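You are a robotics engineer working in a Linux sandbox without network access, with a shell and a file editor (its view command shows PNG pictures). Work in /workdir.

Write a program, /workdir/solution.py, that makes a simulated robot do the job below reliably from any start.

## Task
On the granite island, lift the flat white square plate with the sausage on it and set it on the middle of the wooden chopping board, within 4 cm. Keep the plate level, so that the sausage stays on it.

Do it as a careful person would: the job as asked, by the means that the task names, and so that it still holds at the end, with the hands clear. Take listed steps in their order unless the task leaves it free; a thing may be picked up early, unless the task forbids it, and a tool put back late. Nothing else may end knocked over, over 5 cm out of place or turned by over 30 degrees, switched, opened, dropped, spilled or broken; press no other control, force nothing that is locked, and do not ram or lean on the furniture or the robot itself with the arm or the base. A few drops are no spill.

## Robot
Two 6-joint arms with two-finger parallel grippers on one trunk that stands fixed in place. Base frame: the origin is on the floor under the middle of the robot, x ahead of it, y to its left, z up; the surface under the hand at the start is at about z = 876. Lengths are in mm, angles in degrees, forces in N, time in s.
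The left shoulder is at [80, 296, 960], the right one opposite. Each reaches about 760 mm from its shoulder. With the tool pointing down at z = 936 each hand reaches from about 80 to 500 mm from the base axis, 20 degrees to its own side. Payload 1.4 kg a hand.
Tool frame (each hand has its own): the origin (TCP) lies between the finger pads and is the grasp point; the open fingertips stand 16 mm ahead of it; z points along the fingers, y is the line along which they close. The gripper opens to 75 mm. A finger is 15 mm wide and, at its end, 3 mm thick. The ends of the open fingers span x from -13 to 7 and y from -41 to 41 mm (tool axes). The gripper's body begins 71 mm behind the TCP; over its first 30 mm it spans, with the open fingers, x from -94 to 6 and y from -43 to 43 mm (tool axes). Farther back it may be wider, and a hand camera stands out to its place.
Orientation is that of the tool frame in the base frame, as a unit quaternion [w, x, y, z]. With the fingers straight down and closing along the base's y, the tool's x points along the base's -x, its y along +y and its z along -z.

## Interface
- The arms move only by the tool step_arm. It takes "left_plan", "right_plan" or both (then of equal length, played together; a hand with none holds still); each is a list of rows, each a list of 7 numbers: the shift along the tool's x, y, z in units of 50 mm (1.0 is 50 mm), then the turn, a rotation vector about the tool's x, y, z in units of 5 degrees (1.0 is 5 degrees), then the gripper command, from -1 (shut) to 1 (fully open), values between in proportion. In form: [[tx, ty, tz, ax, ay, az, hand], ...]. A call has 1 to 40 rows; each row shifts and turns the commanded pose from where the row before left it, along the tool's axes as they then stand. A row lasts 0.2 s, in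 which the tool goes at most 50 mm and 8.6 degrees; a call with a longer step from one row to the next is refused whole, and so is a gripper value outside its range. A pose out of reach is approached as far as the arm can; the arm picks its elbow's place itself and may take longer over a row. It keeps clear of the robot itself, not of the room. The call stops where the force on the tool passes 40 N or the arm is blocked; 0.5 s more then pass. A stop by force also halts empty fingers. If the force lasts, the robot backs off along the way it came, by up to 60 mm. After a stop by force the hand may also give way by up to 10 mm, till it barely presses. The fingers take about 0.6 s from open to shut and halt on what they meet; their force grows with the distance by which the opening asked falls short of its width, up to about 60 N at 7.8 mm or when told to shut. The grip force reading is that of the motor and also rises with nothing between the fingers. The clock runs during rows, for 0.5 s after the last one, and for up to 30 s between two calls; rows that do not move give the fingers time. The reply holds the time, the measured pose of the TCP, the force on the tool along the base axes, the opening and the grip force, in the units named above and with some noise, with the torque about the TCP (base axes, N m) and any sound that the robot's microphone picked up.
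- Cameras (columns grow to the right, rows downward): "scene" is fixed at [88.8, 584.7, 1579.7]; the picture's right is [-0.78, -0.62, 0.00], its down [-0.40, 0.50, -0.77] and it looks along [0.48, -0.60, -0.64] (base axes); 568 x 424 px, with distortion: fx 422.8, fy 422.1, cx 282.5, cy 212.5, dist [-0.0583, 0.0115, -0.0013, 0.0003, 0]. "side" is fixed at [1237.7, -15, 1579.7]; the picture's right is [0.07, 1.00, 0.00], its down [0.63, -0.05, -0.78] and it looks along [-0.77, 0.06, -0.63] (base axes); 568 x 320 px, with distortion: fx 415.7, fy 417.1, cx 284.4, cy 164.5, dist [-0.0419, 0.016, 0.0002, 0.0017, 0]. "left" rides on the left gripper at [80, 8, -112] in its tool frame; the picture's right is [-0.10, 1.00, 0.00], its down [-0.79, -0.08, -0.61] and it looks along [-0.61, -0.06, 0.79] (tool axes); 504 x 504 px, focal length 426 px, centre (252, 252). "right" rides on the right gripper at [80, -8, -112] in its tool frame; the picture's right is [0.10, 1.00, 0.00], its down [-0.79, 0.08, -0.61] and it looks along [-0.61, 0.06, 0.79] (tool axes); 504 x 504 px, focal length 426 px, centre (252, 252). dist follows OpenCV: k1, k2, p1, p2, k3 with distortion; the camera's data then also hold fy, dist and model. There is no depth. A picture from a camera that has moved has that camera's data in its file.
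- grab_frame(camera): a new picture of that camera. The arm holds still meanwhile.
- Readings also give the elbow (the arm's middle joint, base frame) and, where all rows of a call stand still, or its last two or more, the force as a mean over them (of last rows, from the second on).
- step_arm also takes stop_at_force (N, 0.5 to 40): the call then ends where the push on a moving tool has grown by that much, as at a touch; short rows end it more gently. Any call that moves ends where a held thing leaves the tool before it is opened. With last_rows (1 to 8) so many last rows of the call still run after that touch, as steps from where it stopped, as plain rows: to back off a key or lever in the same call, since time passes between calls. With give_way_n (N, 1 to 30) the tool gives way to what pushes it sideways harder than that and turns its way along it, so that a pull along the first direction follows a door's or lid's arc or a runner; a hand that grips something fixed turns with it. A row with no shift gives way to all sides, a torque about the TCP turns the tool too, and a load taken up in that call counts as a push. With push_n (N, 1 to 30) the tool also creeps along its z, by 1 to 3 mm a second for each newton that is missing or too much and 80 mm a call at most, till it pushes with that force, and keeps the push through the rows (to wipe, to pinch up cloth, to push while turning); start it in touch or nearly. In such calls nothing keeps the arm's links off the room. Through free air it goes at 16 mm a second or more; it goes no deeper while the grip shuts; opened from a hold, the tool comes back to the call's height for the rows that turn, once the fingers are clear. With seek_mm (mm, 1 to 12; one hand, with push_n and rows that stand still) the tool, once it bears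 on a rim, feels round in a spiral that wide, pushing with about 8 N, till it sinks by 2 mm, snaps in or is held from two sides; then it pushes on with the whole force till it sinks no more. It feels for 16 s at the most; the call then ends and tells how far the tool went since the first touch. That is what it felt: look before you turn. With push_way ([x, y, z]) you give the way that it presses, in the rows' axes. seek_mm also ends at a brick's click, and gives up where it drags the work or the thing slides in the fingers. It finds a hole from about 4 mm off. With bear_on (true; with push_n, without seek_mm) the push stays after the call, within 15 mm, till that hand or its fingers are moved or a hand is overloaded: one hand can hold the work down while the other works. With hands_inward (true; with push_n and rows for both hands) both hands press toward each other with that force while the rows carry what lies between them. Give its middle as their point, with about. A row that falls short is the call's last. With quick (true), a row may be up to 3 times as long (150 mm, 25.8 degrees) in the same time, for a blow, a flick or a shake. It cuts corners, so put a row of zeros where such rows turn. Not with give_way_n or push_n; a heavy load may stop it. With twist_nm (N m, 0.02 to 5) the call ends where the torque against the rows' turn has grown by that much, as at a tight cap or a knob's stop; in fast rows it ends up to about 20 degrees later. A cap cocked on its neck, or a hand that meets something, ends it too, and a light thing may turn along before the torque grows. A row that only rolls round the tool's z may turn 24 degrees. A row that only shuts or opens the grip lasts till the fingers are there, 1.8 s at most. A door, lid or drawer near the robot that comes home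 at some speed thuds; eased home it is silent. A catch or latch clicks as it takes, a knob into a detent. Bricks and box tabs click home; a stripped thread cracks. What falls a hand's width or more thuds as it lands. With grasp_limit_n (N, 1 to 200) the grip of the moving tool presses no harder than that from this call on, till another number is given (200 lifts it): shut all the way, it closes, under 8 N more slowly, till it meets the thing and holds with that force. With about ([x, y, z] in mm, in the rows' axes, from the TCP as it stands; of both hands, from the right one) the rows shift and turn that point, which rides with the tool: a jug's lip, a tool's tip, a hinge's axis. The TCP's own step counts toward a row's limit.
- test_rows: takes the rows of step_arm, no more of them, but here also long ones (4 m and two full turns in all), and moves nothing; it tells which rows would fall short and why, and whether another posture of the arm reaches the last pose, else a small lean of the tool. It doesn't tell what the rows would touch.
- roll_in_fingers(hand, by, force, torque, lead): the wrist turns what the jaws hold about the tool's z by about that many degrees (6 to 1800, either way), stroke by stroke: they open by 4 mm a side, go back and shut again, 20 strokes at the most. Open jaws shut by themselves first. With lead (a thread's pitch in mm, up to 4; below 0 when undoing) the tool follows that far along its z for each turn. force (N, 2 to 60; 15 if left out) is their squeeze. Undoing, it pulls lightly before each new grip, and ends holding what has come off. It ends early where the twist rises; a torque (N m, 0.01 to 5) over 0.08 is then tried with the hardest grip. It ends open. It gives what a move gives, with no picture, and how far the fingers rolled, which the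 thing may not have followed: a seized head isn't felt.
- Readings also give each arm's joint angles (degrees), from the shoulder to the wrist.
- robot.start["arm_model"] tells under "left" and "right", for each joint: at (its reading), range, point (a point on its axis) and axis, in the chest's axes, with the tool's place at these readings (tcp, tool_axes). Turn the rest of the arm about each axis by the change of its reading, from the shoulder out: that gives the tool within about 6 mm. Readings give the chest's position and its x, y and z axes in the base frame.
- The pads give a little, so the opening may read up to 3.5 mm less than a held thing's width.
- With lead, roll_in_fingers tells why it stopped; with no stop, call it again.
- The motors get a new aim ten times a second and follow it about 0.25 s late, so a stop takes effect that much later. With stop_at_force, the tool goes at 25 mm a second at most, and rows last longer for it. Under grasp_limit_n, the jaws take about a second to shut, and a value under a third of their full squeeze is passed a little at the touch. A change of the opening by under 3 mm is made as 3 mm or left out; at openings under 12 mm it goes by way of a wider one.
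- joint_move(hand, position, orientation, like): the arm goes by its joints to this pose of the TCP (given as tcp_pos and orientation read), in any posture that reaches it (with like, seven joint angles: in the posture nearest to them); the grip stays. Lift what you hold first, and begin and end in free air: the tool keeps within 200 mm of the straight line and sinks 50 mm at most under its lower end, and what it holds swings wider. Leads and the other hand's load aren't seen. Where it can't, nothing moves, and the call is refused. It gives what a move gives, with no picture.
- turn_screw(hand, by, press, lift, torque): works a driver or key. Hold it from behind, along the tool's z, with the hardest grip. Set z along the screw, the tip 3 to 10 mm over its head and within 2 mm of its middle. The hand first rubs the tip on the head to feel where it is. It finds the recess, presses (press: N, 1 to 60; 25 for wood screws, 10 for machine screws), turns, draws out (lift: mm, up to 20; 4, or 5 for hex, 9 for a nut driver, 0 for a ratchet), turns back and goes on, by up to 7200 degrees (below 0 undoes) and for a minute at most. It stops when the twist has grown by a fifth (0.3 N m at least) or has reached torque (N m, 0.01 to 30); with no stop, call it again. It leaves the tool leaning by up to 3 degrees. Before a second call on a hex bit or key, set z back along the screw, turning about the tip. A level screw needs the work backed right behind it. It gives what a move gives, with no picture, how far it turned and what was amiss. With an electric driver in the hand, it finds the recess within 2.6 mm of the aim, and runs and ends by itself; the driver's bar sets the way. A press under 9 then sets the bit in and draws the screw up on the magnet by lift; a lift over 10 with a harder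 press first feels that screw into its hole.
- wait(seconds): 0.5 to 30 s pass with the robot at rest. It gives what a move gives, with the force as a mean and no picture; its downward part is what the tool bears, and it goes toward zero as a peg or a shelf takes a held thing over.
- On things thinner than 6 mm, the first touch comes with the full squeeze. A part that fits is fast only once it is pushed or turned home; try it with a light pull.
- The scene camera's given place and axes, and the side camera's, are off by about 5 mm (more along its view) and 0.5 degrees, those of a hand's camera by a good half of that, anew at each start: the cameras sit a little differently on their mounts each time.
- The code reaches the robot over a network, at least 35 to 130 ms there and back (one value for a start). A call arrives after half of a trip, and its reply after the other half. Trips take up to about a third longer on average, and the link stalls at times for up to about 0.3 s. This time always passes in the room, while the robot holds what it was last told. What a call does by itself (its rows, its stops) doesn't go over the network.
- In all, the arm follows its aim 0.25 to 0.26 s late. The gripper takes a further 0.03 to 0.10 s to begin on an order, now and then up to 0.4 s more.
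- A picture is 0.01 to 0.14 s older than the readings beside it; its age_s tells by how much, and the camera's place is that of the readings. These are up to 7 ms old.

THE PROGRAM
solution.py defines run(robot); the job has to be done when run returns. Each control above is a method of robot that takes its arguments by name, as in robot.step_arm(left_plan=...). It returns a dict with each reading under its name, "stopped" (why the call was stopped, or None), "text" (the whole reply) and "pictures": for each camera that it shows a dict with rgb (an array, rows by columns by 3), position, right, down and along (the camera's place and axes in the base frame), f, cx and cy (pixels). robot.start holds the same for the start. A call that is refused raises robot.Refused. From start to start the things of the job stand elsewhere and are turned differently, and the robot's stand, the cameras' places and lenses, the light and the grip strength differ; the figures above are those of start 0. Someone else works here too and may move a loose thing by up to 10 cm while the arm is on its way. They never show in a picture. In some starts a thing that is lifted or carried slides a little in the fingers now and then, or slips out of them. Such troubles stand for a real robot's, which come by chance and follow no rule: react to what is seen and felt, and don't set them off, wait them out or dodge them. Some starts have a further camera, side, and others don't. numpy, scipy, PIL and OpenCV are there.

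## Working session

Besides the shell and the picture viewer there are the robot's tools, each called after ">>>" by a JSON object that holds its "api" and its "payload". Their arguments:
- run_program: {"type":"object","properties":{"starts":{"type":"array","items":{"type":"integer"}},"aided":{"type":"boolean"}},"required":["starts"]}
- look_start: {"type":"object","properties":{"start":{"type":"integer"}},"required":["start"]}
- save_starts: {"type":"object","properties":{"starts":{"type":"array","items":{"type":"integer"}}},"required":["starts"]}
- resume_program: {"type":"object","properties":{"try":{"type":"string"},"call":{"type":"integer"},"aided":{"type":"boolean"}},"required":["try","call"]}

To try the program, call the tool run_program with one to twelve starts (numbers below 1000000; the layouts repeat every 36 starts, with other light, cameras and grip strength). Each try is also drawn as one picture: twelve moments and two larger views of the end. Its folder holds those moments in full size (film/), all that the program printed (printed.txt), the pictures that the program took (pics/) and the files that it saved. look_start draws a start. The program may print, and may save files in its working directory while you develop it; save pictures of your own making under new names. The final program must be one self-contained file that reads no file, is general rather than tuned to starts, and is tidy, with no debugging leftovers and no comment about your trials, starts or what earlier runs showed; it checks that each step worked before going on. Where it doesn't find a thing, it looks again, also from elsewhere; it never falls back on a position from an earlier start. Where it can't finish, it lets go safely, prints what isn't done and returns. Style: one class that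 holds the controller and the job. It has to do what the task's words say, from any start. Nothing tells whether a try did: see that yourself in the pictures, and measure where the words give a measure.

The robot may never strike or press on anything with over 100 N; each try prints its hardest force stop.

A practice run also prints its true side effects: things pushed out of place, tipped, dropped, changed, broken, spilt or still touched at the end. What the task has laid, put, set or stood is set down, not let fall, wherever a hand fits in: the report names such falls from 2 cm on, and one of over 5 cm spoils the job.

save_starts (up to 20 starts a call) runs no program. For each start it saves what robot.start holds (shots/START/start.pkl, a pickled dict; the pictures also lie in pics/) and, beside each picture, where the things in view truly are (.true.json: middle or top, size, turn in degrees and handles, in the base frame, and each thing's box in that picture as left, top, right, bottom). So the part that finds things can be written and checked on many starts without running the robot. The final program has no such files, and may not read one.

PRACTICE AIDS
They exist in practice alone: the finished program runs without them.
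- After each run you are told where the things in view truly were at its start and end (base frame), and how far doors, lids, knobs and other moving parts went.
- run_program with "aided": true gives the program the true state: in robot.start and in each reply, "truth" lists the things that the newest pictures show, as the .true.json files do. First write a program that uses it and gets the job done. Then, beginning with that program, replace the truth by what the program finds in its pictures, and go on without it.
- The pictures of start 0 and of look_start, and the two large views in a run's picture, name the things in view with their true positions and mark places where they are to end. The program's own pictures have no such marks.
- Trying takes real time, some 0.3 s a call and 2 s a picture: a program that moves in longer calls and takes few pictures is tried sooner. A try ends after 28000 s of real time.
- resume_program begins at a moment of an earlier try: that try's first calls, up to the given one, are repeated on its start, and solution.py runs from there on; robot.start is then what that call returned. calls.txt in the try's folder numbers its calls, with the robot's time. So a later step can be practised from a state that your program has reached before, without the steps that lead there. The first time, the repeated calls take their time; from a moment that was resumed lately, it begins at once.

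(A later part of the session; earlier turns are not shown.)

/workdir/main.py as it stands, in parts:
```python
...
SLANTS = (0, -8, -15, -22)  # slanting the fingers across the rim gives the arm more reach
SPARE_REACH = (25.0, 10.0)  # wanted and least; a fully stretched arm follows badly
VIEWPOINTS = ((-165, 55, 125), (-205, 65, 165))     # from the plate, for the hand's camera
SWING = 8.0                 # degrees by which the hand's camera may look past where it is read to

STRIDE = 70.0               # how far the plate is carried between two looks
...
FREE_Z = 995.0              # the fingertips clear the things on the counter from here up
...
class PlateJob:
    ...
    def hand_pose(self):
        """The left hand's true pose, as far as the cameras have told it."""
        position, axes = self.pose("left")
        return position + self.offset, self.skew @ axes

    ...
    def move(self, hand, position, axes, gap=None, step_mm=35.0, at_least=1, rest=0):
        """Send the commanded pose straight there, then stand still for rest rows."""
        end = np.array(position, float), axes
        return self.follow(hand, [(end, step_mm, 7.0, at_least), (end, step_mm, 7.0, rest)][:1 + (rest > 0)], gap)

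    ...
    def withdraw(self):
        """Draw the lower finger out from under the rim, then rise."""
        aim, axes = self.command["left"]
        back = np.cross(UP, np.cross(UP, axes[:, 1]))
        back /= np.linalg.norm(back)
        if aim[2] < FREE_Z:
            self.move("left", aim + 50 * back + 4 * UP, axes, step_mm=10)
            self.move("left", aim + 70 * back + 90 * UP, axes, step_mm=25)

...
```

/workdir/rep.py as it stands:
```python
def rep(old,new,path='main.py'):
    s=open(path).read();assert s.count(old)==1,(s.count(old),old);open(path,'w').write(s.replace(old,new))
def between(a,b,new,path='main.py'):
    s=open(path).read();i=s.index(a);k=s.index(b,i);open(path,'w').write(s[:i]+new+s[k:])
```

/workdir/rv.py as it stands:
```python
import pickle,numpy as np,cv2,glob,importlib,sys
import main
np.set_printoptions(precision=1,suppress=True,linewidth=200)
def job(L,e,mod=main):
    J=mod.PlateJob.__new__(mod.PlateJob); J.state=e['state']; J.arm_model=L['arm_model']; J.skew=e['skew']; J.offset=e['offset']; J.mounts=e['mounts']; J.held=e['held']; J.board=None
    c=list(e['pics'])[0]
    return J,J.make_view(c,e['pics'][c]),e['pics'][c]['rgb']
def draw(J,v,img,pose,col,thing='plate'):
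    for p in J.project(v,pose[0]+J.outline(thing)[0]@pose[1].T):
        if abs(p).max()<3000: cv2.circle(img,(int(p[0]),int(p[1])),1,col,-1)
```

```bash
cd /workdir && python - <<'E'
from rv import *
import re
rows=[]
for d in sorted(glob.glob('runs/0[2-4]*/log.pkl')):
    try: L=pickle.load(open(d,'rb'))
    except: continue
    if 'moves' not in L: continue
    M=L['moves']
    for i,m in enumerate(M):
        s=m['state']
        if m['hand']=='left' and m.get('held') is not None:
            if not m['ok'] and 'blocked' in s['text']:
                p=M[i-1];ps=p['state']
                print(d[5:-8],re.search(r'row \d+',s['stopped'])[0],f"dt {s['time']-ps['time']:.1f}",'prev lag',np.array(ps['left_tcp_pos'])-p['command'][0],'moved',np.array(s['left_tcp_pos'])-ps['left_tcp_pos'],'q',np.array(s['left_joint angles']))
            elif m['ok']:
                rows.append(np.linalg.norm(np.array(s['left_tcp_pos'])-m['command'][0]))
rows=np.array(rows);print(len(rows),np.histogram(rows,[0,20,40,50,60,70,80,90,120]))
E
grep -v 'board\|scene' runs/046_start60/dev.txt | sed -n '/t5[5-9]/,$p' | cut -c1-170 | head -30; ls runs | tail -3; cat runs/046_start60/calls.txt | sed -n 60,76p
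```

```text
020_start40 row 12 dt 4.1 prev lag [-13.9  -3.6 -80.1] moved [ 23.2  52.2 -23.4] q [ 13.5  46.    0.   74.7  -7.3 100.6 -76.4]
020_start40 row 13 dt 3.7 prev lag [ -13.9   -3.6 -103.5] moved [2.2 0.2 1.2] q [ 13.5  46.4   0.   73.7  -7.  100.6 -75.2]
020_start40 row 13 dt 4.4 prev lag [-14.8   0.3 -86.6] moved [ -3.7  -1.  -23.5] q [ 10.8  47.6   0.   72.   -6.5  97.8 -78.6]
020_start40 row 14 dt 3.9 prev lag [ -14.8    0.3 -110.1] moved [ 2.5 -4.1  0.8] q [ 10.9  48.1   0.   70.7  -5.4  97.  -79.6]
020_start40 row 18 dt 5.3 prev lag [ -14.8    0.3 -110.1] moved [-0.7  0.  -2.7] q [ 11.2  48.3   0.   72.   -8.2  98.5 -78.4]
020_start40 row 13 dt 4.3 prev lag [-10.5   0.4 -93.2] moved [ -7.8  -0.8 -18. ] q [ 11.5  47.5   0.   72.5  -7.3  98.9 -78.1]
022_start56 row 10 dt 3.9 prev lag [-12.5   0.1 -59.3] moved [21.1 52.5 -7.1] q [ 13.3  15.4   0.  121.4 -21.7 105.6 -79.2]
022_start56 row 10 dt 3.9 prev lag [-13.2  -2.  -65.7] moved [ 15.8  42.3 -12.7] q [  6.9  18.5   0.  117.7 -22.  101.2 -82.7]
022_start56 row 12 dt 4.3 prev lag [-13.3  -0.3 -75.9] moved [ 4.2 -3.  -1.6] q [  6.8  19.1   0.  116.6 -21.2 100.6 -83.4]
022_start56 row 13 dt 3.7 prev lag [-13.3  -0.3 -77.5] moved [-2.6 -3.3 -0.3] q [  6.6  18.2   0.  117.7 -21.3  98.6 -84. ]
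022_start56 row 17 dt 5.2 prev lag [-13.3  -0.3 -77.8] moved [-0.7  2.7  0.4] q [  6.6  18.2   0.  117.7 -21.5  99.6 -83.4]
022_start56 row 14 dt 3.8 prev lag [-13.3  -0.3 -77.8] moved [-3.6  1.3 -2.1] q [  7.1  18.2   0.  118.6 -22.6 101.4 -82.1]
022_start56 row 16 dt 5.1 prev lag [-13.3  -0.3 -79.9] moved [ 2.8 -1.3  3.2] q [  7.   18.2   0.  117.2 -20.6 100.9 -82.6]
022_start60 row 8 dt 3.6 prev lag [ -8.4  -1.8 -51.8] moved [15.7 55.5 -4.6] q [ 15.4   4.    0.  136.5 -29.3 108.4 -79.2]
022_start60 row 9 dt 3.8 prev lag [ -7.4  -1.1 -51.1] moved [-0.8  0.6 -5.8] q [ 15.2   4.    0.  136.4 -28.6 108.  -81.2]
022_start60 row 10 dt 3.2 prev lag [ -7.4  -1.1 -56.9] moved [-0.9 -1.7 -0.2] q [ 15.4   3.9   0.  136.8 -29.2 107.9 -80.7]
022_start60 row 7 dt 3.4 prev lag [-11.9  -2.8 -59.5] moved [  4.2  14.9 -10.8] q [ 12.9   5.    0.  136.  -29.8 106.9 -82.2]
022_start60 row 11 dt 3.3 prev lag [-11.9  -2.8 -70.3] moved [ 0.4 -1.2 -0.9] q [ 13.1   5.2   0.  135.8 -29.8 107.2 -82.1]
022_start60 row 16 dt 5.3 prev lag [-11.9  -2.8 -71.2] moved [ 1.5 -0.8  3. ] q [ 13.1   4.9   0.  134.7 -28.  107.1 -80.9]
022_start60 row 7 dt 3.4 prev lag [ -9.3  -0.2 -49.6] moved [ -4.9  -1.1 -20.4] q [ 12.9   4.2   0.  135.3 -27.9 106.9 -82.1]
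022_start60 row 10 dt 3.2 prev lag [ -9.3  -0.2 -70. ] moved [ 0.9 -1.6 -2.4] q [ 12.9   4.7   0.  135.6 -28.6 106.4 -82.8]
022_start60 row 16 dt 4.6 prev lag [ -9.3  -0.2 -72.4] moved [-4.1 -0.7 -3. ] q [ 13.2   4.9   0.  138.2 -33.6 106.5 -81.9]
023_start40 row 11 dt 4.0 prev lag [ -9.6  -1.6 -66.5] moved [25.4 53.7 -7.7] q [ 18.6  43.5   0.   77.7  -7.1 104.  -72.6]
023_start40 row 13 dt 4.3 prev lag [ 0.   0.  -7.7] moved [2.5 1.6 1.8] q [ 18.7  44.5   0.   74.9  -4.6 105.6 -71.3]
023_start60 row 11 dt 4.1 prev lag [ -5.6  -0.9 -34.3] moved [ 13.6  59.7 -14.2] q [ 23.9   5.    0.  136.  -28.4 116.2 -75.5]
024_start40 row 5 dt 2.7 prev lag [ -8.7  -2.8 -71.1] moved [ 25.2  55.2 -13.7] q [ 30.1  42.8   0.   78.6  -5.6 111.5 -68.6]
035_start103 row 8 dt 2.9 prev lag [-0.8 -2.4  8.1] moved [ 1.4 -2.2  4.8] q [ 20.7  35.9   0.   90.8  -8.2 103.2 -83.4]
045_start1048 row 5 dt 3.0 prev lag [ -7.7   0.2 -62.5] moved [ 25.9  47.8 -23. ] q [ 49.5  51.8   0.   63.6   6.2 121.8 -58.9]
046_start60 row 9 dt 3.1 prev lag [-1.1  1.1  2.4] moved [-0.7 -3.1  2.9] q [ 34.6   7.    0.  132.1 -25.1 105.3 -84. ]
830 (array([219,  81, 279, 128,  91,  16,  13,   3]), array([  0,  20,  40,  50,  60,  70,  80,  90, 120]))
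enter l t55.8 [ 440.  124. 1011.] lag [ 0. -0. -1.] trim-12 oz-26 [ 0.  0. -0.] Fz 1.3 elb 134.2 gap 31.6 0.0  
   #27 left plate [567.  81. 946.] [  6.5   4.8 -18.2] s0.46 a0.92  tool [ -1.  44. 137.] TRUE [583.0, 98.0, 938.0] 71.0 9
   #27 left plate [567.  81. 946.] [  6.5   4.9 -18.2] s0.46 a0.92  tool [ -1.  44. 137.] TRUE [583.0, 98.0, 938.0] 71.0 9
enter l t57.0 [449. 123. 998.] lag [-0. -1.  5.] trim-12 oz-25 [ 0. -0.  0.] Fz 2.2 elb 136.0 gap 31.6 0.2  
enter l t57.8 [449. 124. 993.] lag [ 0. -0.  6.] trim-12 oz-25 [-0. -1.  0.] Fz 3.7 elb 136.6 gap 31.6 0.1  
   #28 left plate [568.  83. 947.] [  7.    5.  -18.1] s0.44 a0.93  tool [  0.  52. 122.] TRUE [583.0, 98.0, 938.0] 71.0 9
   #28 left plate [568.  83. 947.] [  7.    5.  -18.1] s0.44 a0.93  tool [  0.  52. 122.] TRUE [583.0, 98.0, 938.0] 71.0 9
enter l t59.6 [482. 115. 978.] lag [-4.  2. -1.] trim-12 oz-24 [0. 0. 0.] Fz -0.7 elb 130.7 gap 31.6 0.0  
enter l t60.4 [488. 112. 987.] lag [-2.  2.  2.] trim-12 oz-24 [-0. -0.  0.] Fz 0.4 elb 129.0 gap 31.6 0.1  
   #29 left plate [565.  83. 948.] [  7.4   4.9 -18.2] s0.27 a0.91  tool [ 0. 35. 83.] TRUE [583.0, 98.0, 938.0] 71.0 9
   #29 left plate [565.  83. 948.] [  7.4   4.9 -18.2] s0.27 a0.91  tool [ 0. 35. 83.] TRUE [583.0, 98.0, 938.0] 71.0 9
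pick l t62.9 [488. 113. 978.] lag [-1.  1.  2.] trim-12 oz-25 [-1.  0.  1.] Fz 2.0 elb 129.9 gap 2.8 52.1  
   #30 left plate [566.  81. 947.] [  5.4   5.6 -19. ] s0.17 a0.52 INVALID tool [-2. 43. 78.] TRUE [588.0, 95.0, 938.0] 71.0 9
carry l t66.0 [487. 110. 981.] lag [0. 0. 0.] trim0 oz-25 [0. 0. 0.] Fz -0.8 elb 132.1 gap 3.1 51.7 FAIL stopped in row 9 (left hand): the arm was blocked; the commanded 
   #32 side plate [571.  74. 952.] [  2.4   5.4 -18.9] s0.91 a1.00   TRUE [588.0, 90.0, 942.0] 70.0 6
   #33 left plate [573.  74. 954.] [  1.9   5.2 -19.5] s0.23 a0.67  tool [-1. 47. 86.] d[0.4 2.1 0.2] TRUE [588.0, 90.0, 942.0] 70.0 6
set_down l t74.5 [533. 289. 981.] lag [11. -6.  4.] trim0 oz-26 [ 0. -1. -1.] Fz -2.9 elb 135.3 gap 2.8 52.1  
   #35 side plate [621. 286. 958.] [-1.6 -0.4  4. ] s0.88 a1.00   TRUE [640.0, 298.0, 949.0] 94.0 2
   #36 left plate [623. 293. 964.] [ 0.  -0.8  3.3] s0.23 a0.70  tool [-2. 47. 85.] d[0.2 2.2 0.1] TRUE [640.0, 298.0, 949.0] 94.0 2
let_go l t77.4 [540. 288. 993.] lag [ 5. -2.  5.] trim-3 oz-30 [-0. -1. -0.] Fz 1.2 elb 132.3 gap 31.6 0.1  
withdraw l t79.2 [497. 272. 993.] lag [10. -3.  2.] trim-3 oz-30 [-1. -1. -0.] Fz -1.0 elb 140.4 gap 31.6 0.1  
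withdraw l t80.7 [ 474.  268. 1071.] lag [ 6. -1. -7.] trim-3 oz-30 [-0.  0. -0.] Fz -3.0 elb 131.7 gap 31.6 0.2  
go_to l t82.3 [ 336.  195. 1030.] lag [ 6. -5. -0.] trim-3 oz-30 [-1.  0. -0.] Fz -1.1 elb 132.0 gap 31.6 0.1  
   #38 side plate [622. 288. 953.] [0.3 0.2 4.1] s1.00 a1.00   TRUE [642.0, 298.0, 947.0] 94.0 0
046_start104
046_start42
046_start60
60 54.9 s grab_frame
61 55.8 s step_arm
62 55.9 s grab_frame
63 57.0 s step_arm
64 57.8 s step_arm
65 57.9 s grab_frame
66 59.6 s step_arm
67 60.4 s step_arm
68 60.5 s grab_frame
69 62.9 s step_arm
70 63.0 s grab_frame
71 66.0 s step_arm
72 66.1 s grab_frame
73 66.4 s grab_frame
74 66.7 s grab_frame
75 74.5 s step_arm
76 74.6 s grab_frame
```

```bash
cd /workdir && python - <<'E'
from rep import *
rep('''        if aim[2] < FREE_Z:
            self.move("left", aim + 50''','''        if self.hand_pose()[0][2] < FREE_Z:
            self.move("left", aim + 50''')
rep('''SWING = 8.0                 # degrees by which the hand's camera may look past where it is read to
''','''SWING = 8.0                 # degrees that the hand's camera may point off its read direction
''')
rep('''SPARE_REACH = (25.0, 10.0)  # wanted and least; a fully stretched arm follows badly
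VIEWPOINTS = ((-165, 55, 125), (-205, 65, 165))     # from the plate, for the hand's camera
''','''SPARE_REACH = (25.0, 10.0)  # wanted and least; a fully stretched arm follows badly

VIEWPOINTS = ((-165, 55, 125), (-205, 65, 165))     # where the hand looks at the plate from, in the plate's frame
''')
E
cp main.py main_v8.py; cp main.py solution.py; python -c "import solution"; awk 'length>130{print FILENAME": "FNR": "length}' solution.py; sed -n 20,50p solution.py; sed -n '/def easy_yaw/,/def in_hand/p' solution.py; grep -n 'open(\|pickle\|truth\|print' solution.py
```

```text
BOARD_HEIGHT = 22.0
BOARD_Z = COUNTER_Z + BOARD_HEIGHT
CARRY_Z = BOARD_Z + PLATE_HEIGHT + 17.0

FULL_GAP = 75.0
ENTRY_GAP = 32.0
GRIP_PITCH = 27.0           # the fingers point down along the slope of the rim
GRIP_DEPTH = 26.0           # how far the lower fingertip goes in under the rim
NEARING = (-22.0, 28.0)     # the fingertip's depth and height before it dips under the rim
SLANTS = (0, -8, -15, -22)  # slanting the fingers across the rim gives the arm more reach
SPARE_REACH = (25.0, 10.0)  # wanted and least; a fully stretched arm follows badly

VIEWPOINTS = ((-165, 55, 125), (-205, 65, 165))     # where the hand looks at the plate from, in the plate's frame
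SWING = 8.0                 # degrees that the hand's camera may point off its read direction

STRIDE = 70.0               # how far the plate is carried between two looks
MOST_SLIDE = 10.0           # a plate that has slid this far out of the fingers is set down and gripped anew
LAST_STRETCH = 180.0        # from this near the middle, the plate's foot reaches over the board

# For each joint: degrees of sag under the plate per mm of lever, and degrees of lead lost to friction when unloaded.
SOFTNESS = np.array([0.0, 0.004, 0.0, 0.004, 0.0235, 0.026, 0.022])
FRICTION = np.array([0.2, 0.55, 0.0, 0.4, 0.45, 0.3, 0.3])

SHOULDER = np.array([80.0, 296.0, 960.0])
SEARCH_RANGE = 950.0        # things farther from the left shoulder are out of the arm's reach
FREE_Z = 995.0              # the fingertips clear the things on the counter from here up
RIGHT_REST = (250.0, -400.0, FREE_Z)
LEFT_REST = ((330, 200, 1030), 0, 38)       # place, yaw, pitch
LOOKOUTS = (((380, 130, 1180), -15, 50), ((430, 380, 1180), 20, 50), ((340, 400, 1180), 10, 50))

RESTING = (50, 50, 6, 0.5, 0.5, 15)     # doubt about a pose: x, y, z in mm, turns in degrees
    def easy_yaw(self, point):
        """The way that the fingers point when the arm reaches this point at ease."""
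        return np.clip(self.yaw_of(point - [0, 240, 0]), -20, 15)

    def entry_pose(self, plate, slant, depth, height):
        """The hand's pose with the lower fingertip depth inside the rim and height over the plate's foot."""
        centre, axes = plate
        tool = axes @ self.sideways(0, GRIP_PITCH) @ self.turn([0, slant, 0])
        return centre + axes @ [depth - PLATE_HALF, 0, height - PLATE_HEIGHT] - tool @ [0, -ENTRY_GAP / 2 - 3, 16], tool

    def view_pose(self, plate, slant, viewpoint):
        """A pose within reach from which the hand's camera sees the plate, if possible along the fingers' way in; or None."""
        for yaw in np.linspace(self.yaw_of(plate[1][:, 0]) + slant, self.yaw_of(plate[0] - SHOULDER), 4):
            pose = plate[0] + self.turn((yaw - 10) * UP) @ viewpoint, self.sideways(yaw, 38)
            if self.reachable(pose):
                return pose
        return None

    def choose_slant(self, plate):
        """The least slant at which the arm can enter along the plate's x axis and lift, with reach to spare; or None."""
        for spare in SPARE_REACH:
            for slant in SLANTS:
                position, axes = self.entry_pose(plate, slant, GRIP_DEPTH + spare, 0)
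                lifting = position + 120 * UP, self.turn(-10 * plate[1][:, 1]) @ axes
                if self.reachable(self.entry_pose(plate, slant, *NEARING), (position, axes), lifting):
                    return slant
        return None

    def choose_grip(self, plate):
        """The plate with its x axis pointing in from the side to grip, and the fingers' slant; or None."""
        plate = self.facing(plate, self.easy_yaw(plate[0]))
        for quarter in (0, -90, 90):
            turned = plate[0], plate[1] @ self.turn(quarter * UP)
            slant = self.choose_slant(turned)
            if slant is not None:
                return turned, slant
        return None

    def sight(self, plate, slant):
        """Mend the hand's pose till its camera finds the plate where it should. Gives the plate's pose or None."""
        for viewpoint in VIEWPOINTS:
            for _ in range(3):
                pose = self.view_pose(plate, slant, viewpoint)
                seen = self.find(self.look("left"), "plate", plate) if pose and self.steer(pose) else None
                surprise = np.inf if seen is None else np.linalg.norm(seen[0] - plate[0])
                if surprise > 80:
                    break
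                plate = self.correct_hand(self.facing(seen, self.yaw_of(plate[1][:, 0])), plate)
                if surprise < 20:
                    return plate
        return None

    def enter(self, plate, slant):
        """Bring the lower finger under the rim, checking each stage with the hand's camera. Gives the plate's pose or None."""
        for depth, height, step_mm, tries in ((*NEARING, 30, 1), (-12, 5, 12, 3), (GRIP_DEPTH, 1.5, 8, 2)):
            for _ in range(3):
                if not self.steer(self.entry_pose(plate, slant, depth, height), ENTRY_GAP, step_mm, tries):
                    return None
                view = self.look("left")
                fit = max((self.fit(view, "plate", plate, NEAR, reach) for reach in (25, 50)), key=lambda f: f["support"])
                if not fit["valid"]:
                    return None
                surprise = np.linalg.norm(fit["pose"][0] - plate[0])
                plate = self.correct_hand(fit["pose"], plate)
                if surprise < 7:
                    break
            else:
                return None
        return plate

    def pick(self, plate):
        """Pinch the plate's rim. Tells whether the hand holds it."""
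        self.go_to(*LEFT_REST)
        grip = self.choose_grip(plate)
        plate = None if grip is None else self.sight(*grip)
        slant = None if plate is None else self.choose_slant(plate)
        plate = None if slant is None else self.enter(plate, slant)
        if plate is None:
            return False
        self.touched = True
        aim, axes = self.command["left"]
        self.move("left", aim - 9 * axes[:, 1] + 3 * axes[:, 2], axes, 0.0, at_least=5, rest=3)
        if not self.pinching():
            return False
        self.held = self.first_hold = self.see_hold([self.in_hand(plate)]) or self.in_hand(plate)
        return True

    def in_hand(self, plate):
725:            print("Not done: the plate with the sausage or the board could not be found.")
727:            print("Not done: the plate is not on the middle of the board.")
729:            print(f"Done: the plate stands {self.off_middle(plate):.0f} mm from the board's middle.")
```

>>> {"api": "run_program", "payload": {"starts": [56], "aided": true}}

```text
start 56: the program ran to its end; ended at 49 s after 55 calls; force stops 0; side effects: none; picture: runs/047_start56/film.png
truly, at the start (base frame, mm): square plate middle [528.0, -37.0, 925.0], turned 90.0 degrees; board top [698.0, 317.0, 936.0], turned 61.0 degrees; onion middle [453.0, -224.0, 947.0], turned 109.0 degrees; onion middle [517.0, -280.0, 952.0], turned 89.0 degrees; spice dish middle [217.0, 510.0, 930.0], turned 90.0 degrees; square bowl middle [525.0, -431.0, 945.0], turned 84.0 degrees; bay leaf middle [242.0, 537.0, 935.0], turned 48.0 degrees; smoked sausage middle [526.0, -38.0, 934.0]; bay leaf middle [206.0, 545.0, 936.0], turned 108.0 degrees; tomato middle [607.0, -198.0, 948.0]; utensil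 crock middle [340.0, 620.0, 994.0], turned 90.0 degrees; tomato middle [675.0, -310.0, 947.0]; vegetable cupboard drawer middle [595.0, -17.0, 758.0], slid to 0.0 (shut 0.0, open 370.0); wooden board middle [698.0, 317.0, 925.0], turned 61.0 degrees
truly, at the end (base frame, mm): square plate middle [700.0, 315.0, 947.0], turned 94.0 degrees; board top [698.0, 317.0, 936.0], turned 61.0 degrees; onion middle [453.0, -224.0, 947.0], turned 109.0 degrees; square bowl middle [525.0, -431.0, 945.0], turned 84.0 degrees; onion middle [517.0, -280.0, 952.0], turned 89.0 degrees; ladle middle [540.0, -655.0, 958.0], turned -178.0 degrees; spice dish middle [217.0, 510.0, 930.0], turned 90.0 degrees; bay leaf middle [242.0, 537.0, 935.0], turned 48.0 degrees; bay leaf middle [206.0, 545.0, 936.0], turned 108.0 degrees; smoked sausage middle [697.0, 313.0, 956.0]; wooden board middle [698.0, 317.0, 925.0], turned 61.0 degrees; olive oil bottle middle [270.0, -800.0, 1058.0], turned 100.0 degrees; tomato middle [607.0, -198.0, 948.0]; utensil crock middle [340.0, 620.0, 994.0], turned 90.0 degrees; vegetable cupboard drawer middle [595.0, -17.0, 758.0], slid to 0.0 (shut 0.0, open 370.0); tomato middle [675.0, -310.0, 947.0]
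truly, parts that move: vegetable cupboard drawer slides from 0 (shut) to 370 (open) mm: 0 at the start, 0 to 0 on the way, 0 at the end
Done: the plate stands 6 mm from the board's middle.
```

>>> {"api": "run_program", "payload": {"starts": [36000,39601,43202,46803,50404,54005,57606,61207,64808,68409,72010,75611]}}

```text
start 36000: the program ran to its end; ended at 49 s after 59 calls; force stops 0; side effects: none; picture: runs/048_start36000/film.png
truly, at the start (base frame, mm): square plate middle [628.0, -137.0, 925.0], turned 90.0 degrees; board top [644.0, 209.0, 936.0], turned 80.0 degrees; onion middle [553.0, -324.0, 947.0], turned 109.0 degrees; spice dish middle [317.0, 410.0, 930.0], turned 90.0 degrees; bay leaf middle [342.0, 437.0, 935.0], turned 48.0 degrees; bay leaf middle [306.0, 445.0, 936.0], turned 108.0 degrees; onion middle [617.0, -380.0, 952.0], turned 89.0 degrees; smoked sausage middle [626.0, -138.0, 934.0]; tomato middle [707.0, -298.0, 948.0]; utensil crock middle [440.0, 520.0, 994.0], turned 90.0 degrees; square bowl middle [625.0, -531.0, 945.0], turned 84.0 degrees; wooden board middle [644.0, 209.0, 925.0], turned 80.0 degrees; vegetable cupboard drawer middle [695.0, -117.0, 758.0], slid to 0.0 (shut 0.0, open 370.0); tomato middle [775.0, -410.0, 947.0]
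truly, at the end (base frame, mm): square plate middle [645.0, 217.0, 947.0], turned 96.0 degrees; board top [644.0, 209.0, 936.0], turned 80.0 degrees; spice dish middle [317.0, 410.0, 930.0], turned 90.0 degrees; bay leaf middle [342.0, 437.0, 935.0], turned 48.0 degrees; bay leaf middle [306.0, 445.0, 936.0], turned 108.0 degrees; onion middle [553.0, -324.0, 947.0], turned 109.0 degrees; smoked sausage middle [643.0, 215.0, 956.0]; wooden board middle [644.0, 209.0, 925.0], turned 80.0 degrees; utensil crock middle [440.0, 520.0, 994.0], turned 90.0 degrees; onion middle [617.0, -380.0, 952.0], turned 89.0 degrees; square bowl middle [625.0, -531.0, 945.0], turned 84.0 degrees
truly, parts that move: vegetable cupboard drawer slides from 0 (shut) to 370 (open) mm: 0 at the start, 0 to 0 on the way, 0 at the end
Done: the plate stands 10 mm from the board's middle.

start 39601: the program ran to its end; ended at 46 s after 52 calls; force stops 0; side effects: none; picture: runs/048_start39601/film.png
truly, at the start (base frame, mm): square plate middle [528.0, 13.0, 925.0], turned 90.0 degrees; board top [590.0, 365.0, 936.0], turned 126.0 degrees; onion middle [453.0, -174.0, 947.0], turned 109.0 degrees; onion middle [517.0, -230.0, 952.0], turned 89.0 degrees; square bowl middle [525.0, -381.0, 945.0], turned 84.0 degrees; spice dish middle [217.0, 560.0, 930.0], turned 90.0 degrees; wooden board middle [590.0, 365.0, 925.0], turned 126.0 degrees; bay leaf middle [242.0, 587.0, 935.0], turned 48.0 degrees; bay leaf middle [206.0, 595.0, 936.0], turned 108.0 degrees; tomato middle [607.0, -148.0, 948.0]; smoked sausage middle [526.0, 12.0, 934.0]; utensil crock middle [340.0, 670.0, 994.0], turned 90.0 degrees; tomato middle [675.0, -260.0, 947.0]; ladle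 middle [540.0, -605.0, 958.0], turned -178.0 degrees; vegetable cupboard drawer middle [595.0, 33.0, 758.0], slid to 0.0 (shut 0.0, open 370.0)
truly, at the end (base frame, mm): square plate middle [590.0, 369.0, 947.0], turned 104.0 degrees; board top [590.0, 365.0, 936.0], turned 126.0 degrees; square bowl middle [525.0, -381.0, 945.0], turned 84.0 degrees; ladle middle [540.0, -605.0, 958.0], turned -178.0 degrees; onion middle [453.0, -174.0, 947.0], turned 109.0 degrees; onion middle [517.0, -230.0, 952.0], turned 89.0 degrees; smoked sausage middle [588.0, 367.0, 956.0]; wooden board middle [590.0, 365.0, 925.0], turned 126.0 degrees; olive oil bottle middle [270.0, -750.0, 1058.0], turned 100.0 degrees; spice dish middle [217.0, 560.0, 930.0], turned 90.0 degrees; lid middle [270.0, -750.0, 1195.0], turned 100.0 degrees; bay leaf middle [242.0, 587.0, 935.0], turned 48.0 degrees; vegetable cupboard drawer middle [595.0, 33.0, 758.0], slid to 0.0 (shut 0.0, open 370.0); bay leaf middle [206.0, 595.0, 936.0], turned 108.0 degrees; tomato middle [607.0, -148.0, 948.0]
truly, parts that move: vegetable cupboard drawer slides from 0 (shut) to 370 (open) mm: 0 at the start, 0 to 0 on the way, 0 at the end
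Done: the plate stands 4 mm from the board's middle.

start 43202: the program ran to its end; ended at 45 s after 52 calls; force stops 0; side effects: none; picture: runs/048_start43202/film.png
truly, at the start (base frame, mm): square plate middle [528.0, -37.0, 925.0], turned 90.0 degrees; board top [608.0, 313.0, 936.0], turned 9.0 degrees; onion middle [453.0, -224.0, 947.0], turned 109.0 degrees; onion middle [517.0, -280.0, 952.0], turned 89.0 degrees; spice dish middle [217.0, 510.0, 930.0], turned 90.0 degrees; square bowl middle [525.0, -431.0, 945.0], turned 84.0 degrees; bay leaf middle [242.0, 537.0, 935.0], turned 48.0 degrees; smoked sausage middle [526.0, -38.0, 934.0]; tomato middle [607.0, -198.0, 948.0]; bay leaf middle [206.0, 545.0, 936.0], turned 108.0 degrees; wooden board middle [608.0, 313.0, 925.0], turned 9.0 degrees; tomato middle [675.0, -310.0, 947.0]; utensil crock middle [340.0, 620.0, 994.0], turned 90.0 degrees; vegetable cupboard drawer middle [595.0, -17.0, 758.0], slid to 0.0 (shut 0.0, open 370.0); ladle middle [540.0, -655.0, 958.0], turned -178.0 degrees
truly, at the end (base frame, mm): square plate middle [609.0, 309.0, 947.0], turned 95.0 degrees; board top [608.0, 313.0, 936.0], turned 9.0 degrees; onion middle [453.0, -224.0, 947.0], turned 109.0 degrees; square bowl middle [525.0, -431.0, 945.0], turned 84.0 degrees; onion middle [517.0, -280.0, 952.0], turned 89.0 degrees; smoked sausage middle [607.0, 308.0, 956.0]; wooden board middle [608.0, 313.0, 925.0], turned 9.0 degrees; spice dish middle [217.0, 510.0, 930.0], turned 90.0 degrees; ladle middle [540.0, -655.0, 958.0], turned -178.0 degrees; bay leaf middle [242.0, 537.0, 935.0], turned 48.0 degrees; bay leaf middle [206.0, 545.0, 936.0], turned 108.0 degrees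; olive oil bottle middle [270.0, -800.0, 1058.0], turned 100.0 degrees; tomato middle [607.0, -198.0, 948.0]; utensil crock middle [340.0, 620.0, 994.0], turned 90.0 degrees; vegetable cupboard drawer middle [595.0, -17.0, 758.0], slid to 0.0 (shut 0.0, open 370.0); tomato middle [675.0, -310.0, 947.0]
truly, parts that move: vegetable cupboard drawer slides from 0 (shut) to 370 (open) mm: 0 at the start, 0 to 0 on the way, 0 at the end
Done: the plate stands 3 mm from the board's middle.

start 46803: the program ran to its end; ended at 48 s after 59 calls; force stops 0; side effects: none; picture: runs/048_start46803/film.png
truly, at the start (base frame, mm): square plate middle [528.0, -87.0, 925.0], turned 90.0 degrees; board top [687.0, 278.0, 936.0], turned 36.0 degrees; bay leaf middle [242.0, 487.0, 935.0], turned 48.0 degrees; bay leaf middle [206.0, 495.0, 936.0], turned 108.0 degrees; spice dish middle [217.0, 460.0, 930.0], turned 90.0 degrees; utensil crock middle [340.0, 570.0, 994.0], turned 90.0 degrees; onion middle [453.0, -274.0, 947.0], turned 109.0 degrees; onion middle [517.0, -330.0, 952.0], turned 89.0 degrees; square bowl middle [525.0, -481.0, 945.0], turned 84.0 degrees; smoked sausage middle [526.0, -88.0, 934.0]; tomato middle [607.0, -248.0, 948.0]; tomato middle [675.0, -360.0, 947.0]; vegetable cupboard drawer middle [595.0, -67.0, 758.0], slid to 0.0 (shut 0.0, open 370.0); wooden spoon middle [440.0, 810.0, 922.0], turned 94.0 degrees; ladle middle [540.0, -705.0, 958.0], turned -178.0 degrees
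truly, at the end (base frame, mm): square plate middle [689.0, 284.0, 947.0], turned 93.0 degrees; board top [687.0, 278.0, 936.0], turned 36.0 degrees; onion middle [453.0, -274.0, 947.0], turned 109.0 degrees; onion middle [517.0, -330.0, 952.0], turned 89.0 degrees; square bowl middle [525.0, -481.0, 945.0], turned 84.0 degrees; spice dish middle [217.0, 460.0, 930.0], turned 90.0 degrees; bay leaf middle [242.0, 487.0, 935.0], turned 48.0 degrees; bay leaf middle [206.0, 495.0, 936.0], turned 108.0 degrees; ladle middle [540.0, -705.0, 958.0], turned -178.0 degrees; utensil crock middle [340.0, 570.0, 994.0], turned 90.0 degrees; smoked sausage middle [686.0, 283.0, 956.0]; wooden board middle [687.0, 278.0, 925.0], turned 36.0 degrees; tomato middle [607.0, -248.0, 948.0]; tomato middle [675.0, -360.0, 947.0]
truly, parts that move: vegetable cupboard drawer slides from 0 (shut) to 370 (open) mm: 0 at the start, 0 to 0 on the way, 0 at the end
Done: the plate stands 11 mm from the board's middle.

start 50404: the program ran to its end; ended at 54 s after 56 calls; force stops 0; side effects: none; picture: runs/048_start50404/film.png
truly, at the start (base frame, mm): square plate middle [628.0, -137.0, 925.0], turned 90.0 degrees; board top [836.0, 243.0, 936.0], turned 82.0 degrees; onion middle [553.0, -324.0, 947.0], turned 109.0 degrees; spice dish middle [317.0, 410.0, 930.0], turned 90.0 degrees; bay leaf middle [342.0, 437.0, 935.0], turned 48.0 degrees; bay leaf middle [306.0, 445.0, 936.0], turned 108.0 degrees; onion middle [617.0, -380.0, 952.0], turned 89.0 degrees; smoked sausage middle [626.0, -138.0, 934.0]; tomato middle [707.0, -298.0, 948.0]; utensil crock middle [440.0, 520.0, 994.0], turned 90.0 degrees; square bowl middle [625.0, -531.0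, 945.0], turned 84.0 degrees; vegetable cupboard drawer middle [695.0, -117.0, 758.0], slid to 0.0 (shut 0.0, open 370.0); tomato middle [775.0, -410.0, 947.0]
truly, at the end (base frame, mm): square plate middle [840.0, 235.0, 947.0], turned 100.0 degrees; board top [836.0, 243.0, 936.0], turned 82.0 degrees; spice dish middle [317.0, 410.0, 930.0], turned 90.0 degrees; bay leaf middle [342.0, 437.0, 935.0], turned 48.0 degrees; bay leaf middle [306.0, 445.0, 936.0], turned 108.0 degrees; onion middle [553.0, -324.0, 947.0], turned 109.0 degrees; utensil crock middle [440.0, 520.0, 994.0], turned 90.0 degrees; onion middle [617.0, -380.0, 952.0], turned 89.0 degrees; square bowl middle [625.0, -531.0, 945.0], turned 84.0 degrees
truly, parts that move: vegetable cupboard drawer slides from 0 (shut) to 370 (open) mm: 0 at the start, 0 to 0 on the way, 0 at the end
Done: the plate stands 13 mm from the board's middle.

start 54005: the program ran to its end; ended at 51 s after 56 calls; force stops 0; side effects: none; picture: runs/048_start54005/film.png
truly, at the start (base frame, mm): square plate middle [528.0, 13.0, 925.0], turned 90.0 degrees; board top [705.0, 396.0, 936.0], turned 77.0 degrees; onion middle [453.0, -174.0, 947.0], turned 109.0 degrees; onion middle [517.0, -230.0, 952.0], turned 89.0 degrees; square bowl middle [525.0, -381.0, 945.0], turned 84.0 degrees; spice dish middle [217.0, 560.0, 930.0], turned 90.0 degrees; bay leaf middle [242.0, 587.0, 935.0], turned 48.0 degrees; bay leaf middle [206.0, 595.0, 936.0], turned 108.0 degrees; tomato middle [607.0, -148.0, 948.0]; smoked sausage middle [526.0, 12.0, 934.0]; tomato middle [675.0, -260.0, 947.0]; utensil crock middle [340.0, 670.0, 994.0], turned 90.0 degrees; ladle middle [540.0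, -605.0, 958.0], turned -178.0 degrees; wooden board middle [705.0, 396.0, 925.0], turned 77.0 degrees; vegetable cupboard drawer middle [595.0, 33.0, 758.0], slid to 0.0 (shut 0.0, open 370.0)
truly, at the end (base frame, mm): square plate middle [710.0, 397.0, 947.0], turned 104.0 degrees; board top [705.0, 396.0, 936.0], turned 77.0 degrees; square bowl middle [525.0, -381.0, 945.0], turned 84.0 degrees; ladle middle [540.0, -605.0, 958.0], turned -178.0 degrees; onion middle [453.0, -174.0, 947.0], turned 109.0 degrees; onion middle [517.0, -230.0, 952.0], turned 89.0 degrees; olive oil bottle middle [270.0, -750.0, 1058.0], turned 100.0 degrees; spice dish middle [217.0, 560.0, 930.0], turned 90.0 degrees; lid middle [270.0, -750.0, 1195.0], turned 100.0 degrees; bay leaf middle [242.0, 587.0, 935.0], turned 48.0 degrees; vegetable cupboard drawer middle [595.0, 33.0, 758.0], slid to 0.0 (shut 0.0, open 370.0); bay leaf middle [206.0, 595.0, 936.0], turned 108.0 degrees; smoked sausage middle [708.0, 395.0, 956.0]; wooden board middle [705.0, 396.0, 925.0], turned 77.0 degrees; tomato middle [607.0, -148.0, 948.0]
truly, parts that move: vegetable cupboard drawer slides from 0 (shut) to 370 (open) mm: 0 at the start, 0 to 0 on the way, 0 at the end
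Done: the plate stands 5 mm from the board's middle.

start 57606: the program ran to its end; ended at 46 s after 47 calls; force stops 0; side effects: none; picture: runs/048_start57606/film.png
truly, at the start (base frame, mm): square plate middle [528.0, -87.0, 925.0], turned 90.0 degrees; board top [682.0, 274.0, 936.0], turned -20.0 degrees; bay leaf middle [242.0, 487.0, 935.0], turned 48.0 degrees; spice dish middle [217.0, 460.0, 930.0], turned 90.0 degrees; bay leaf middle [206.0, 495.0, 936.0], turned 108.0 degrees; onion middle [453.0, -274.0, 947.0], turned 109.0 degrees; utensil crock middle [340.0, 570.0, 994.0], turned 90.0 degrees; onion middle [517.0, -330.0, 952.0], turned 89.0 degrees; square bowl middle [525.0, -481.0, 945.0], turned 84.0 degrees; smoked sausage middle [526.0, -88.0, 934.0]; tomato middle [607.0, -248.0, 948.0]; tomato middle [675.0, -360.0, 947.0]; vegetable cupboard drawer middle [595.0, -67.0, 758.0], slid to 0.0 (shut 0.0, open 370.0); wooden spoon middle [440.0, 810.0, 922.0], turned 94.0 degrees; ladle middle [540.0, -705.0, 958.0], turned -178.0 degrees
truly, at the end (base frame, mm): square plate middle [685.0, 271.0, 947.0], turned 94.0 degrees; board top [682.0, 274.0, 936.0], turned -20.0 degrees; onion middle [453.0, -274.0, 947.0], turned 109.0 degrees; onion middle [517.0, -330.0, 952.0], turned 89.0 degrees; square bowl middle [525.0, -481.0, 945.0], turned 84.0 degrees; spice dish middle [217.0, 460.0, 930.0], turned 90.0 degrees; bay leaf middle [242.0, 487.0, 935.0], turned 48.0 degrees; bay leaf middle [206.0, 495.0, 936.0], turned 108.0 degrees; smoked sausage middle [683.0, 270.0, 956.0]; utensil crock middle [340.0, 570.0, 994.0], turned 90.0 degrees; wooden board middle [682.0, 274.0, 925.0], turned -20.0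 degrees; ladle middle [540.0, -705.0, 958.0], turned -178.0 degrees; tomato middle [607.0, -248.0, 948.0]; tomato middle [675.0, -360.0, 947.0]
truly, parts that move: vegetable cupboard drawer slides from 0 (shut) to 370 (open) mm: 0 at the start, 0 to 0 on the way, 0 at the end
Done: the plate stands 6 mm from the board's middle.

start 61207: the program ran to its end; ended at 47 s after 48 calls; force stops 0; side effects: none; picture: runs/048_start61207/film.png
truly, at the start (base frame, mm): square plate middle [528.0, -37.0, 925.0], turned 90.0 degrees; board top [646.0, 316.0, 936.0], turned 97.0 degrees; onion middle [453.0, -224.0, 947.0], turned 109.0 degrees; onion middle [517.0, -280.0, 952.0], turned 89.0 degrees; spice dish middle [217.0, 510.0, 930.0], turned 90.0 degrees; square bowl middle [525.0, -431.0, 945.0], turned 84.0 degrees; bay leaf middle [242.0, 537.0, 935.0], turned 48.0 degrees; smoked sausage middle [526.0, -38.0, 934.0]; bay leaf middle [206.0, 545.0, 936.0], turned 108.0 degrees; tomato middle [607.0, -198.0, 948.0]; wooden board middle [646.0, 316.0, 925.0], turned 97.0 degrees; tomato middle [675.0, -310.0, 947.0]; utensil crock middle [340.0, 620.0, 994.0], turned 90.0 degrees; vegetable cupboard drawer middle [595.0, -17.0, 758.0], slid to 0.0 (shut 0.0, open 370.0); ladle middle [540.0, -655.0, 958.0], turned -178.0 degrees
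truly, at the end (base frame, mm): square plate middle [652.0, 315.0, 947.0], turned 96.0 degrees; board top [646.0, 316.0, 936.0], turned 96.0 degrees; onion middle [453.0, -224.0, 947.0], turned 109.0 degrees; square bowl middle [525.0, -431.0, 945.0], turned 84.0 degrees; onion middle [517.0, -280.0, 952.0], turned 89.0 degrees; ladle middle [540.0, -655.0, 958.0], turned -178.0 degrees; spice dish middle [217.0, 510.0, 930.0], turned 90.0 degrees; smoked sausage middle [650.0, 314.0, 956.0]; wooden board middle [646.0, 316.0, 925.0], turned 96.0 degrees; bay leaf middle [242.0, 537.0, 935.0], turned 48.0 degrees; bay leaf middle [206.0, 545.0, 936.0], turned 108.0 degrees; olive oil bottle middle [270.0, -800.0, 1058.0], turned 100.0 degrees; tomato middle [607.0, -198.0, 948.0]; utensil crock middle [340.0, 620.0, 994.0], turned 90.0 degrees; vegetable cupboard drawer middle [595.0, -17.0, 758.0], slid to 0.0 (shut 0.0, open 370.0); tomato middle [675.0, -310.0, 947.0]
truly, parts that move: vegetable cupboard drawer slides from 0 (shut) to 370 (open) mm: 0 at the start, 0 to 0 on the way, 0 at the end
Done: the plate stands 5 mm from the board's middle.

start 64808: the program ran to its end; ended at 52 s after 56 calls; force stops 0; side effects: none; picture: runs/048_start64808/film.png
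truly, at the start (base frame, mm): square plate middle [528.0, -37.0, 925.0], turned 90.0 degrees; board top [764.0, 346.0, 936.0], turned 107.0 degrees; onion middle [453.0, -224.0, 947.0], turned 109.0 degrees; onion middle [517.0, -280.0, 952.0], turned 89.0 degrees; spice dish middle [217.0, 510.0, 930.0], turned 90.0 degrees; square bowl middle [525.0, -431.0, 945.0], turned 84.0 degrees; smoked sausage middle [526.0, -38.0, 934.0]; tomato middle [607.0, -198.0, 948.0]; tomato middle [675.0, -310.0, 947.0]; utensil crock middle [340.0, 620.0, 994.0], turned 90.0 degrees; vegetable cupboard drawer middle [595.0, -17.0, 758.0], slid to 0.0 (shut 0.0, open 370.0); ladle middle [540.0, -655.0, 958.0], turned -178.0 degrees
truly, at the end (base frame, mm): square plate middle [767.0, 347.0, 947.0], turned 100.0 degrees; board top [764.0, 346.0, 936.0], turned 107.0 degrees; onion middle [453.0, -224.0, 947.0], turned 109.0 degrees; square bowl middle [525.0, -431.0, 945.0], turned 84.0 degrees; onion middle [517.0, -280.0, 952.0], turned 89.0 degrees; ladle middle [540.0, -655.0, 958.0], turned -178.0 degrees; spice dish middle [217.0, 510.0, 930.0], turned 90.0 degrees; olive oil bottle middle [270.0, -800.0, 1058.0], turned 100.0 degrees; tomato middle [607.0, -198.0, 948.0]; utensil crock middle [340.0, 620.0, 994.0], turned 90.0 degrees; tomato middle [675.0, -310.0, 947.0]; vegetable cupboard drawer middle [595.0, -17.0, 758.0], slid to 0.0 (shut 0.0, open 370.0)
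truly, parts that move: vegetable cupboard drawer slides from 0 (shut) to 370 (open) mm: 0 at the start, 0 to 0 on the way, 0 at the end
Done: the plate stands 3 mm from the board's middle.

start 68409: the program ran to its end; ended at 45 s after 52 calls; force stops 0; side effects: none; picture: runs/048_start68409/film.png
truly, at the start (base frame, mm): square plate middle [628.0, -137.0, 925.0], turned 90.0 degrees; board top [689.0, 204.0, 936.0], turned -13.0 degrees; spice dish middle [317.0, 410.0, 930.0], turned 90.0 degrees; onion middle [553.0, -324.0, 947.0], turned 109.0 degrees; bay leaf middle [342.0, 437.0, 935.0], turned 48.0 degrees; bay leaf middle [306.0, 445.0, 936.0], turned 108.0 degrees; onion middle [617.0, -380.0, 952.0], turned 89.0 degrees; smoked sausage middle [626.0, -138.0, 934.0]; tomato middle [707.0, -298.0, 948.0]; utensil crock middle [440.0, 520.0, 994.0], turned 90.0 degrees; square bowl middle [625.0, -531.0, 945.0], turned 84.0 degrees; vegetable cupboard drawer middle [695.0, -117.0, 758.0], slid to 0.0 (shut 0.0, open 370.0); wooden board middle [689.0, 204.0, 925.0], turned -13.0 degrees; tomato middle [775.0, -410.0, 947.0]
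truly, at the end (base frame, mm): square plate middle [693.0, 208.0, 947.0], turned 96.0 degrees; board top [689.0, 204.0, 936.0], turned -13.0 degrees; spice dish middle [317.0, 410.0, 930.0], turned 90.0 degrees; bay leaf middle [342.0, 437.0, 935.0], turned 48.0 degrees; onion middle [553.0, -324.0, 947.0], turned 109.0 degrees; utensil crock middle [440.0, 520.0, 994.0], turned 90.0 degrees; smoked sausage middle [691.0, 207.0, 956.0]; wooden board middle [689.0, 204.0, 925.0], turned -13.0 degrees; onion middle [617.0, -380.0, 952.0], turned 89.0 degrees; square bowl middle [625.0, -531.0, 945.0], turned 84.0 degrees
truly, parts that move: vegetable cupboard drawer slides from 0 (shut) to 370 (open) mm: 0 at the start, 0 to 0 on the way, 0 at the end
Done: the plate stands 3 mm from the board's middle.

start 72010: the program ran to its end; ended at 44 s after 51 calls; force stops 0; side effects: none; picture: runs/048_start72010/film.png
truly, at the start (base frame, mm): square plate middle [528.0, 13.0, 925.0], turned 90.0 degrees; board top [618.0, 375.0, 936.0], turned -49.0 degrees; onion middle [453.0, -174.0, 947.0], turned 109.0 degrees; onion middle [517.0, -230.0, 952.0], turned 89.0 degrees; square bowl middle [525.0, -381.0, 945.0], turned 84.0 degrees; spice dish middle [217.0, 560.0, 930.0], turned 90.0 degrees; bay leaf middle [242.0, 587.0, 935.0], turned 48.0 degrees; bay leaf middle [206.0, 595.0, 936.0], turned 108.0 degrees; wooden board middle [618.0, 375.0, 925.0], turned -49.0 degrees; tomato middle [607.0, -148.0, 948.0]; smoked sausage middle [526.0, 12.0, 934.0]; utensil crock middle [340.0, 670.0, 994.0], turned 90.0 degrees; tomato middle [675.0, -260.0, 947.0]; ladle middle [540.0, -605.0, 958.0], turned -178.0 degrees; vegetable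 cupboard drawer middle [595.0, 33.0, 758.0], slid to 0.0 (shut 0.0, open 370.0)
truly, at the end (base frame, mm): square plate middle [630.0, 375.0, 947.0], turned 101.0 degrees; board top [618.0, 375.0, 936.0], turned -49.0 degrees; square bowl middle [525.0, -381.0, 945.0], turned 84.0 degrees; ladle middle [540.0, -605.0, 958.0], turned -178.0 degrees; onion middle [453.0, -174.0, 947.0], turned 109.0 degrees; onion middle [517.0, -230.0, 952.0], turned 89.0 degrees; olive oil bottle middle [270.0, -750.0, 1058.0], turned 100.0 degrees; wooden board middle [618.0, 375.0, 925.0], turned -49.0 degrees; smoked sausage middle [628.0, 374.0, 956.0]; spice dish middle [217.0, 560.0, 930.0], turned 90.0 degrees; bay leaf middle [242.0, 587.0, 935.0], turned 48.0 degrees; vegetable cupboard drawer middle [595.0, 33.0, 758.0], slid to 0.0 (shut 0.0, open 370.0); bay leaf middle [206.0, 595.0, 936.0], turned 108.0 degrees; tomato middle [607.0, -148.0, 948.0]
truly, parts that move: vegetable cupboard drawer slides from 0 (shut) to 370 (open) mm: 0 at the start, 0 to 0 on the way, 0 at the end
Done: the plate stands 10 mm from the board's middle.

start 75611: the program ran to its end; ended at 44 s after 48 calls; force stops 0; side effects: none; picture: runs/048_start75611/film.png
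truly, at the start (base frame, mm): square plate middle [528.0, -37.0, 925.0], turned 90.0 degrees; board top [589.0, 228.0, 936.0], turned -178.0 degrees; onion middle [453.0, -224.0, 947.0], turned 109.0 degrees; onion middle [517.0, -280.0, 952.0], turned 89.0 degrees; spice dish middle [217.0, 510.0, 930.0], turned 90.0 degrees; wooden board middle [589.0, 228.0, 925.0], turned -178.0 degrees; square bowl middle [525.0, -431.0, 945.0], turned 84.0 degrees; smoked sausage middle [526.0, -38.0, 934.0]; tomato middle [607.0, -198.0, 948.0]; bay leaf middle [206.0, 545.0, 936.0], turned 108.0 degrees; tomato middle [675.0, -310.0, 947.0]; utensil crock middle [340.0, 620.0, 994.0], turned 90.0 degrees; vegetable cupboard drawer middle [595.0, -17.0, 758.0], slid to 0.0 (shut 0.0, open 370.0); ladle middle [540.0, -655.0, 958.0], turned -178.0 degrees
truly, at the end (base frame, mm): square plate middle [587.0, 232.0, 947.0], turned 89.0 degrees; board top [589.0, 228.0, 936.0], turned -178.0 degrees; smoked sausage middle [584.0, 231.0, 956.0]; onion middle [453.0, -224.0, 947.0], turned 109.0 degrees; square bowl middle [525.0, -431.0, 945.0], turned 84.0 degrees; wooden board middle [589.0, 228.0, 925.0], turned -178.0 degrees; onion middle [517.0, -280.0, 952.0], turned 89.0 degrees; ladle middle [540.0, -655.0, 958.0], turned -178.0 degrees; spice dish middle [217.0, 510.0, 930.0], turned 90.0 degrees; bay leaf middle [242.0, 537.0, 935.0], turned 48.0 degrees; bay leaf middle [206.0, 545.0, 936.0], turned 108.0 degrees; olive oil bottle middle [270.0, -800.0, 1058.0], turned 100.0 degrees; tomato middle [607.0, -198.0, 948.0]; utensil crock middle [340.0, 620.0, 994.0], turned 90.0 degrees; vegetable cupboard drawer middle [595.0, -17.0, 758.0], slid to 0.0 (shut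 0.0, open 370.0); tomato middle [675.0, -310.0, 947.0]
truly, parts that move: vegetable cupboard drawer slides from 0 (shut) to 370 (open) mm: 0 at the start, 0 to 0 on the way, 0 at the end
Done: the plate stands 4 mm from the board's middle.
```

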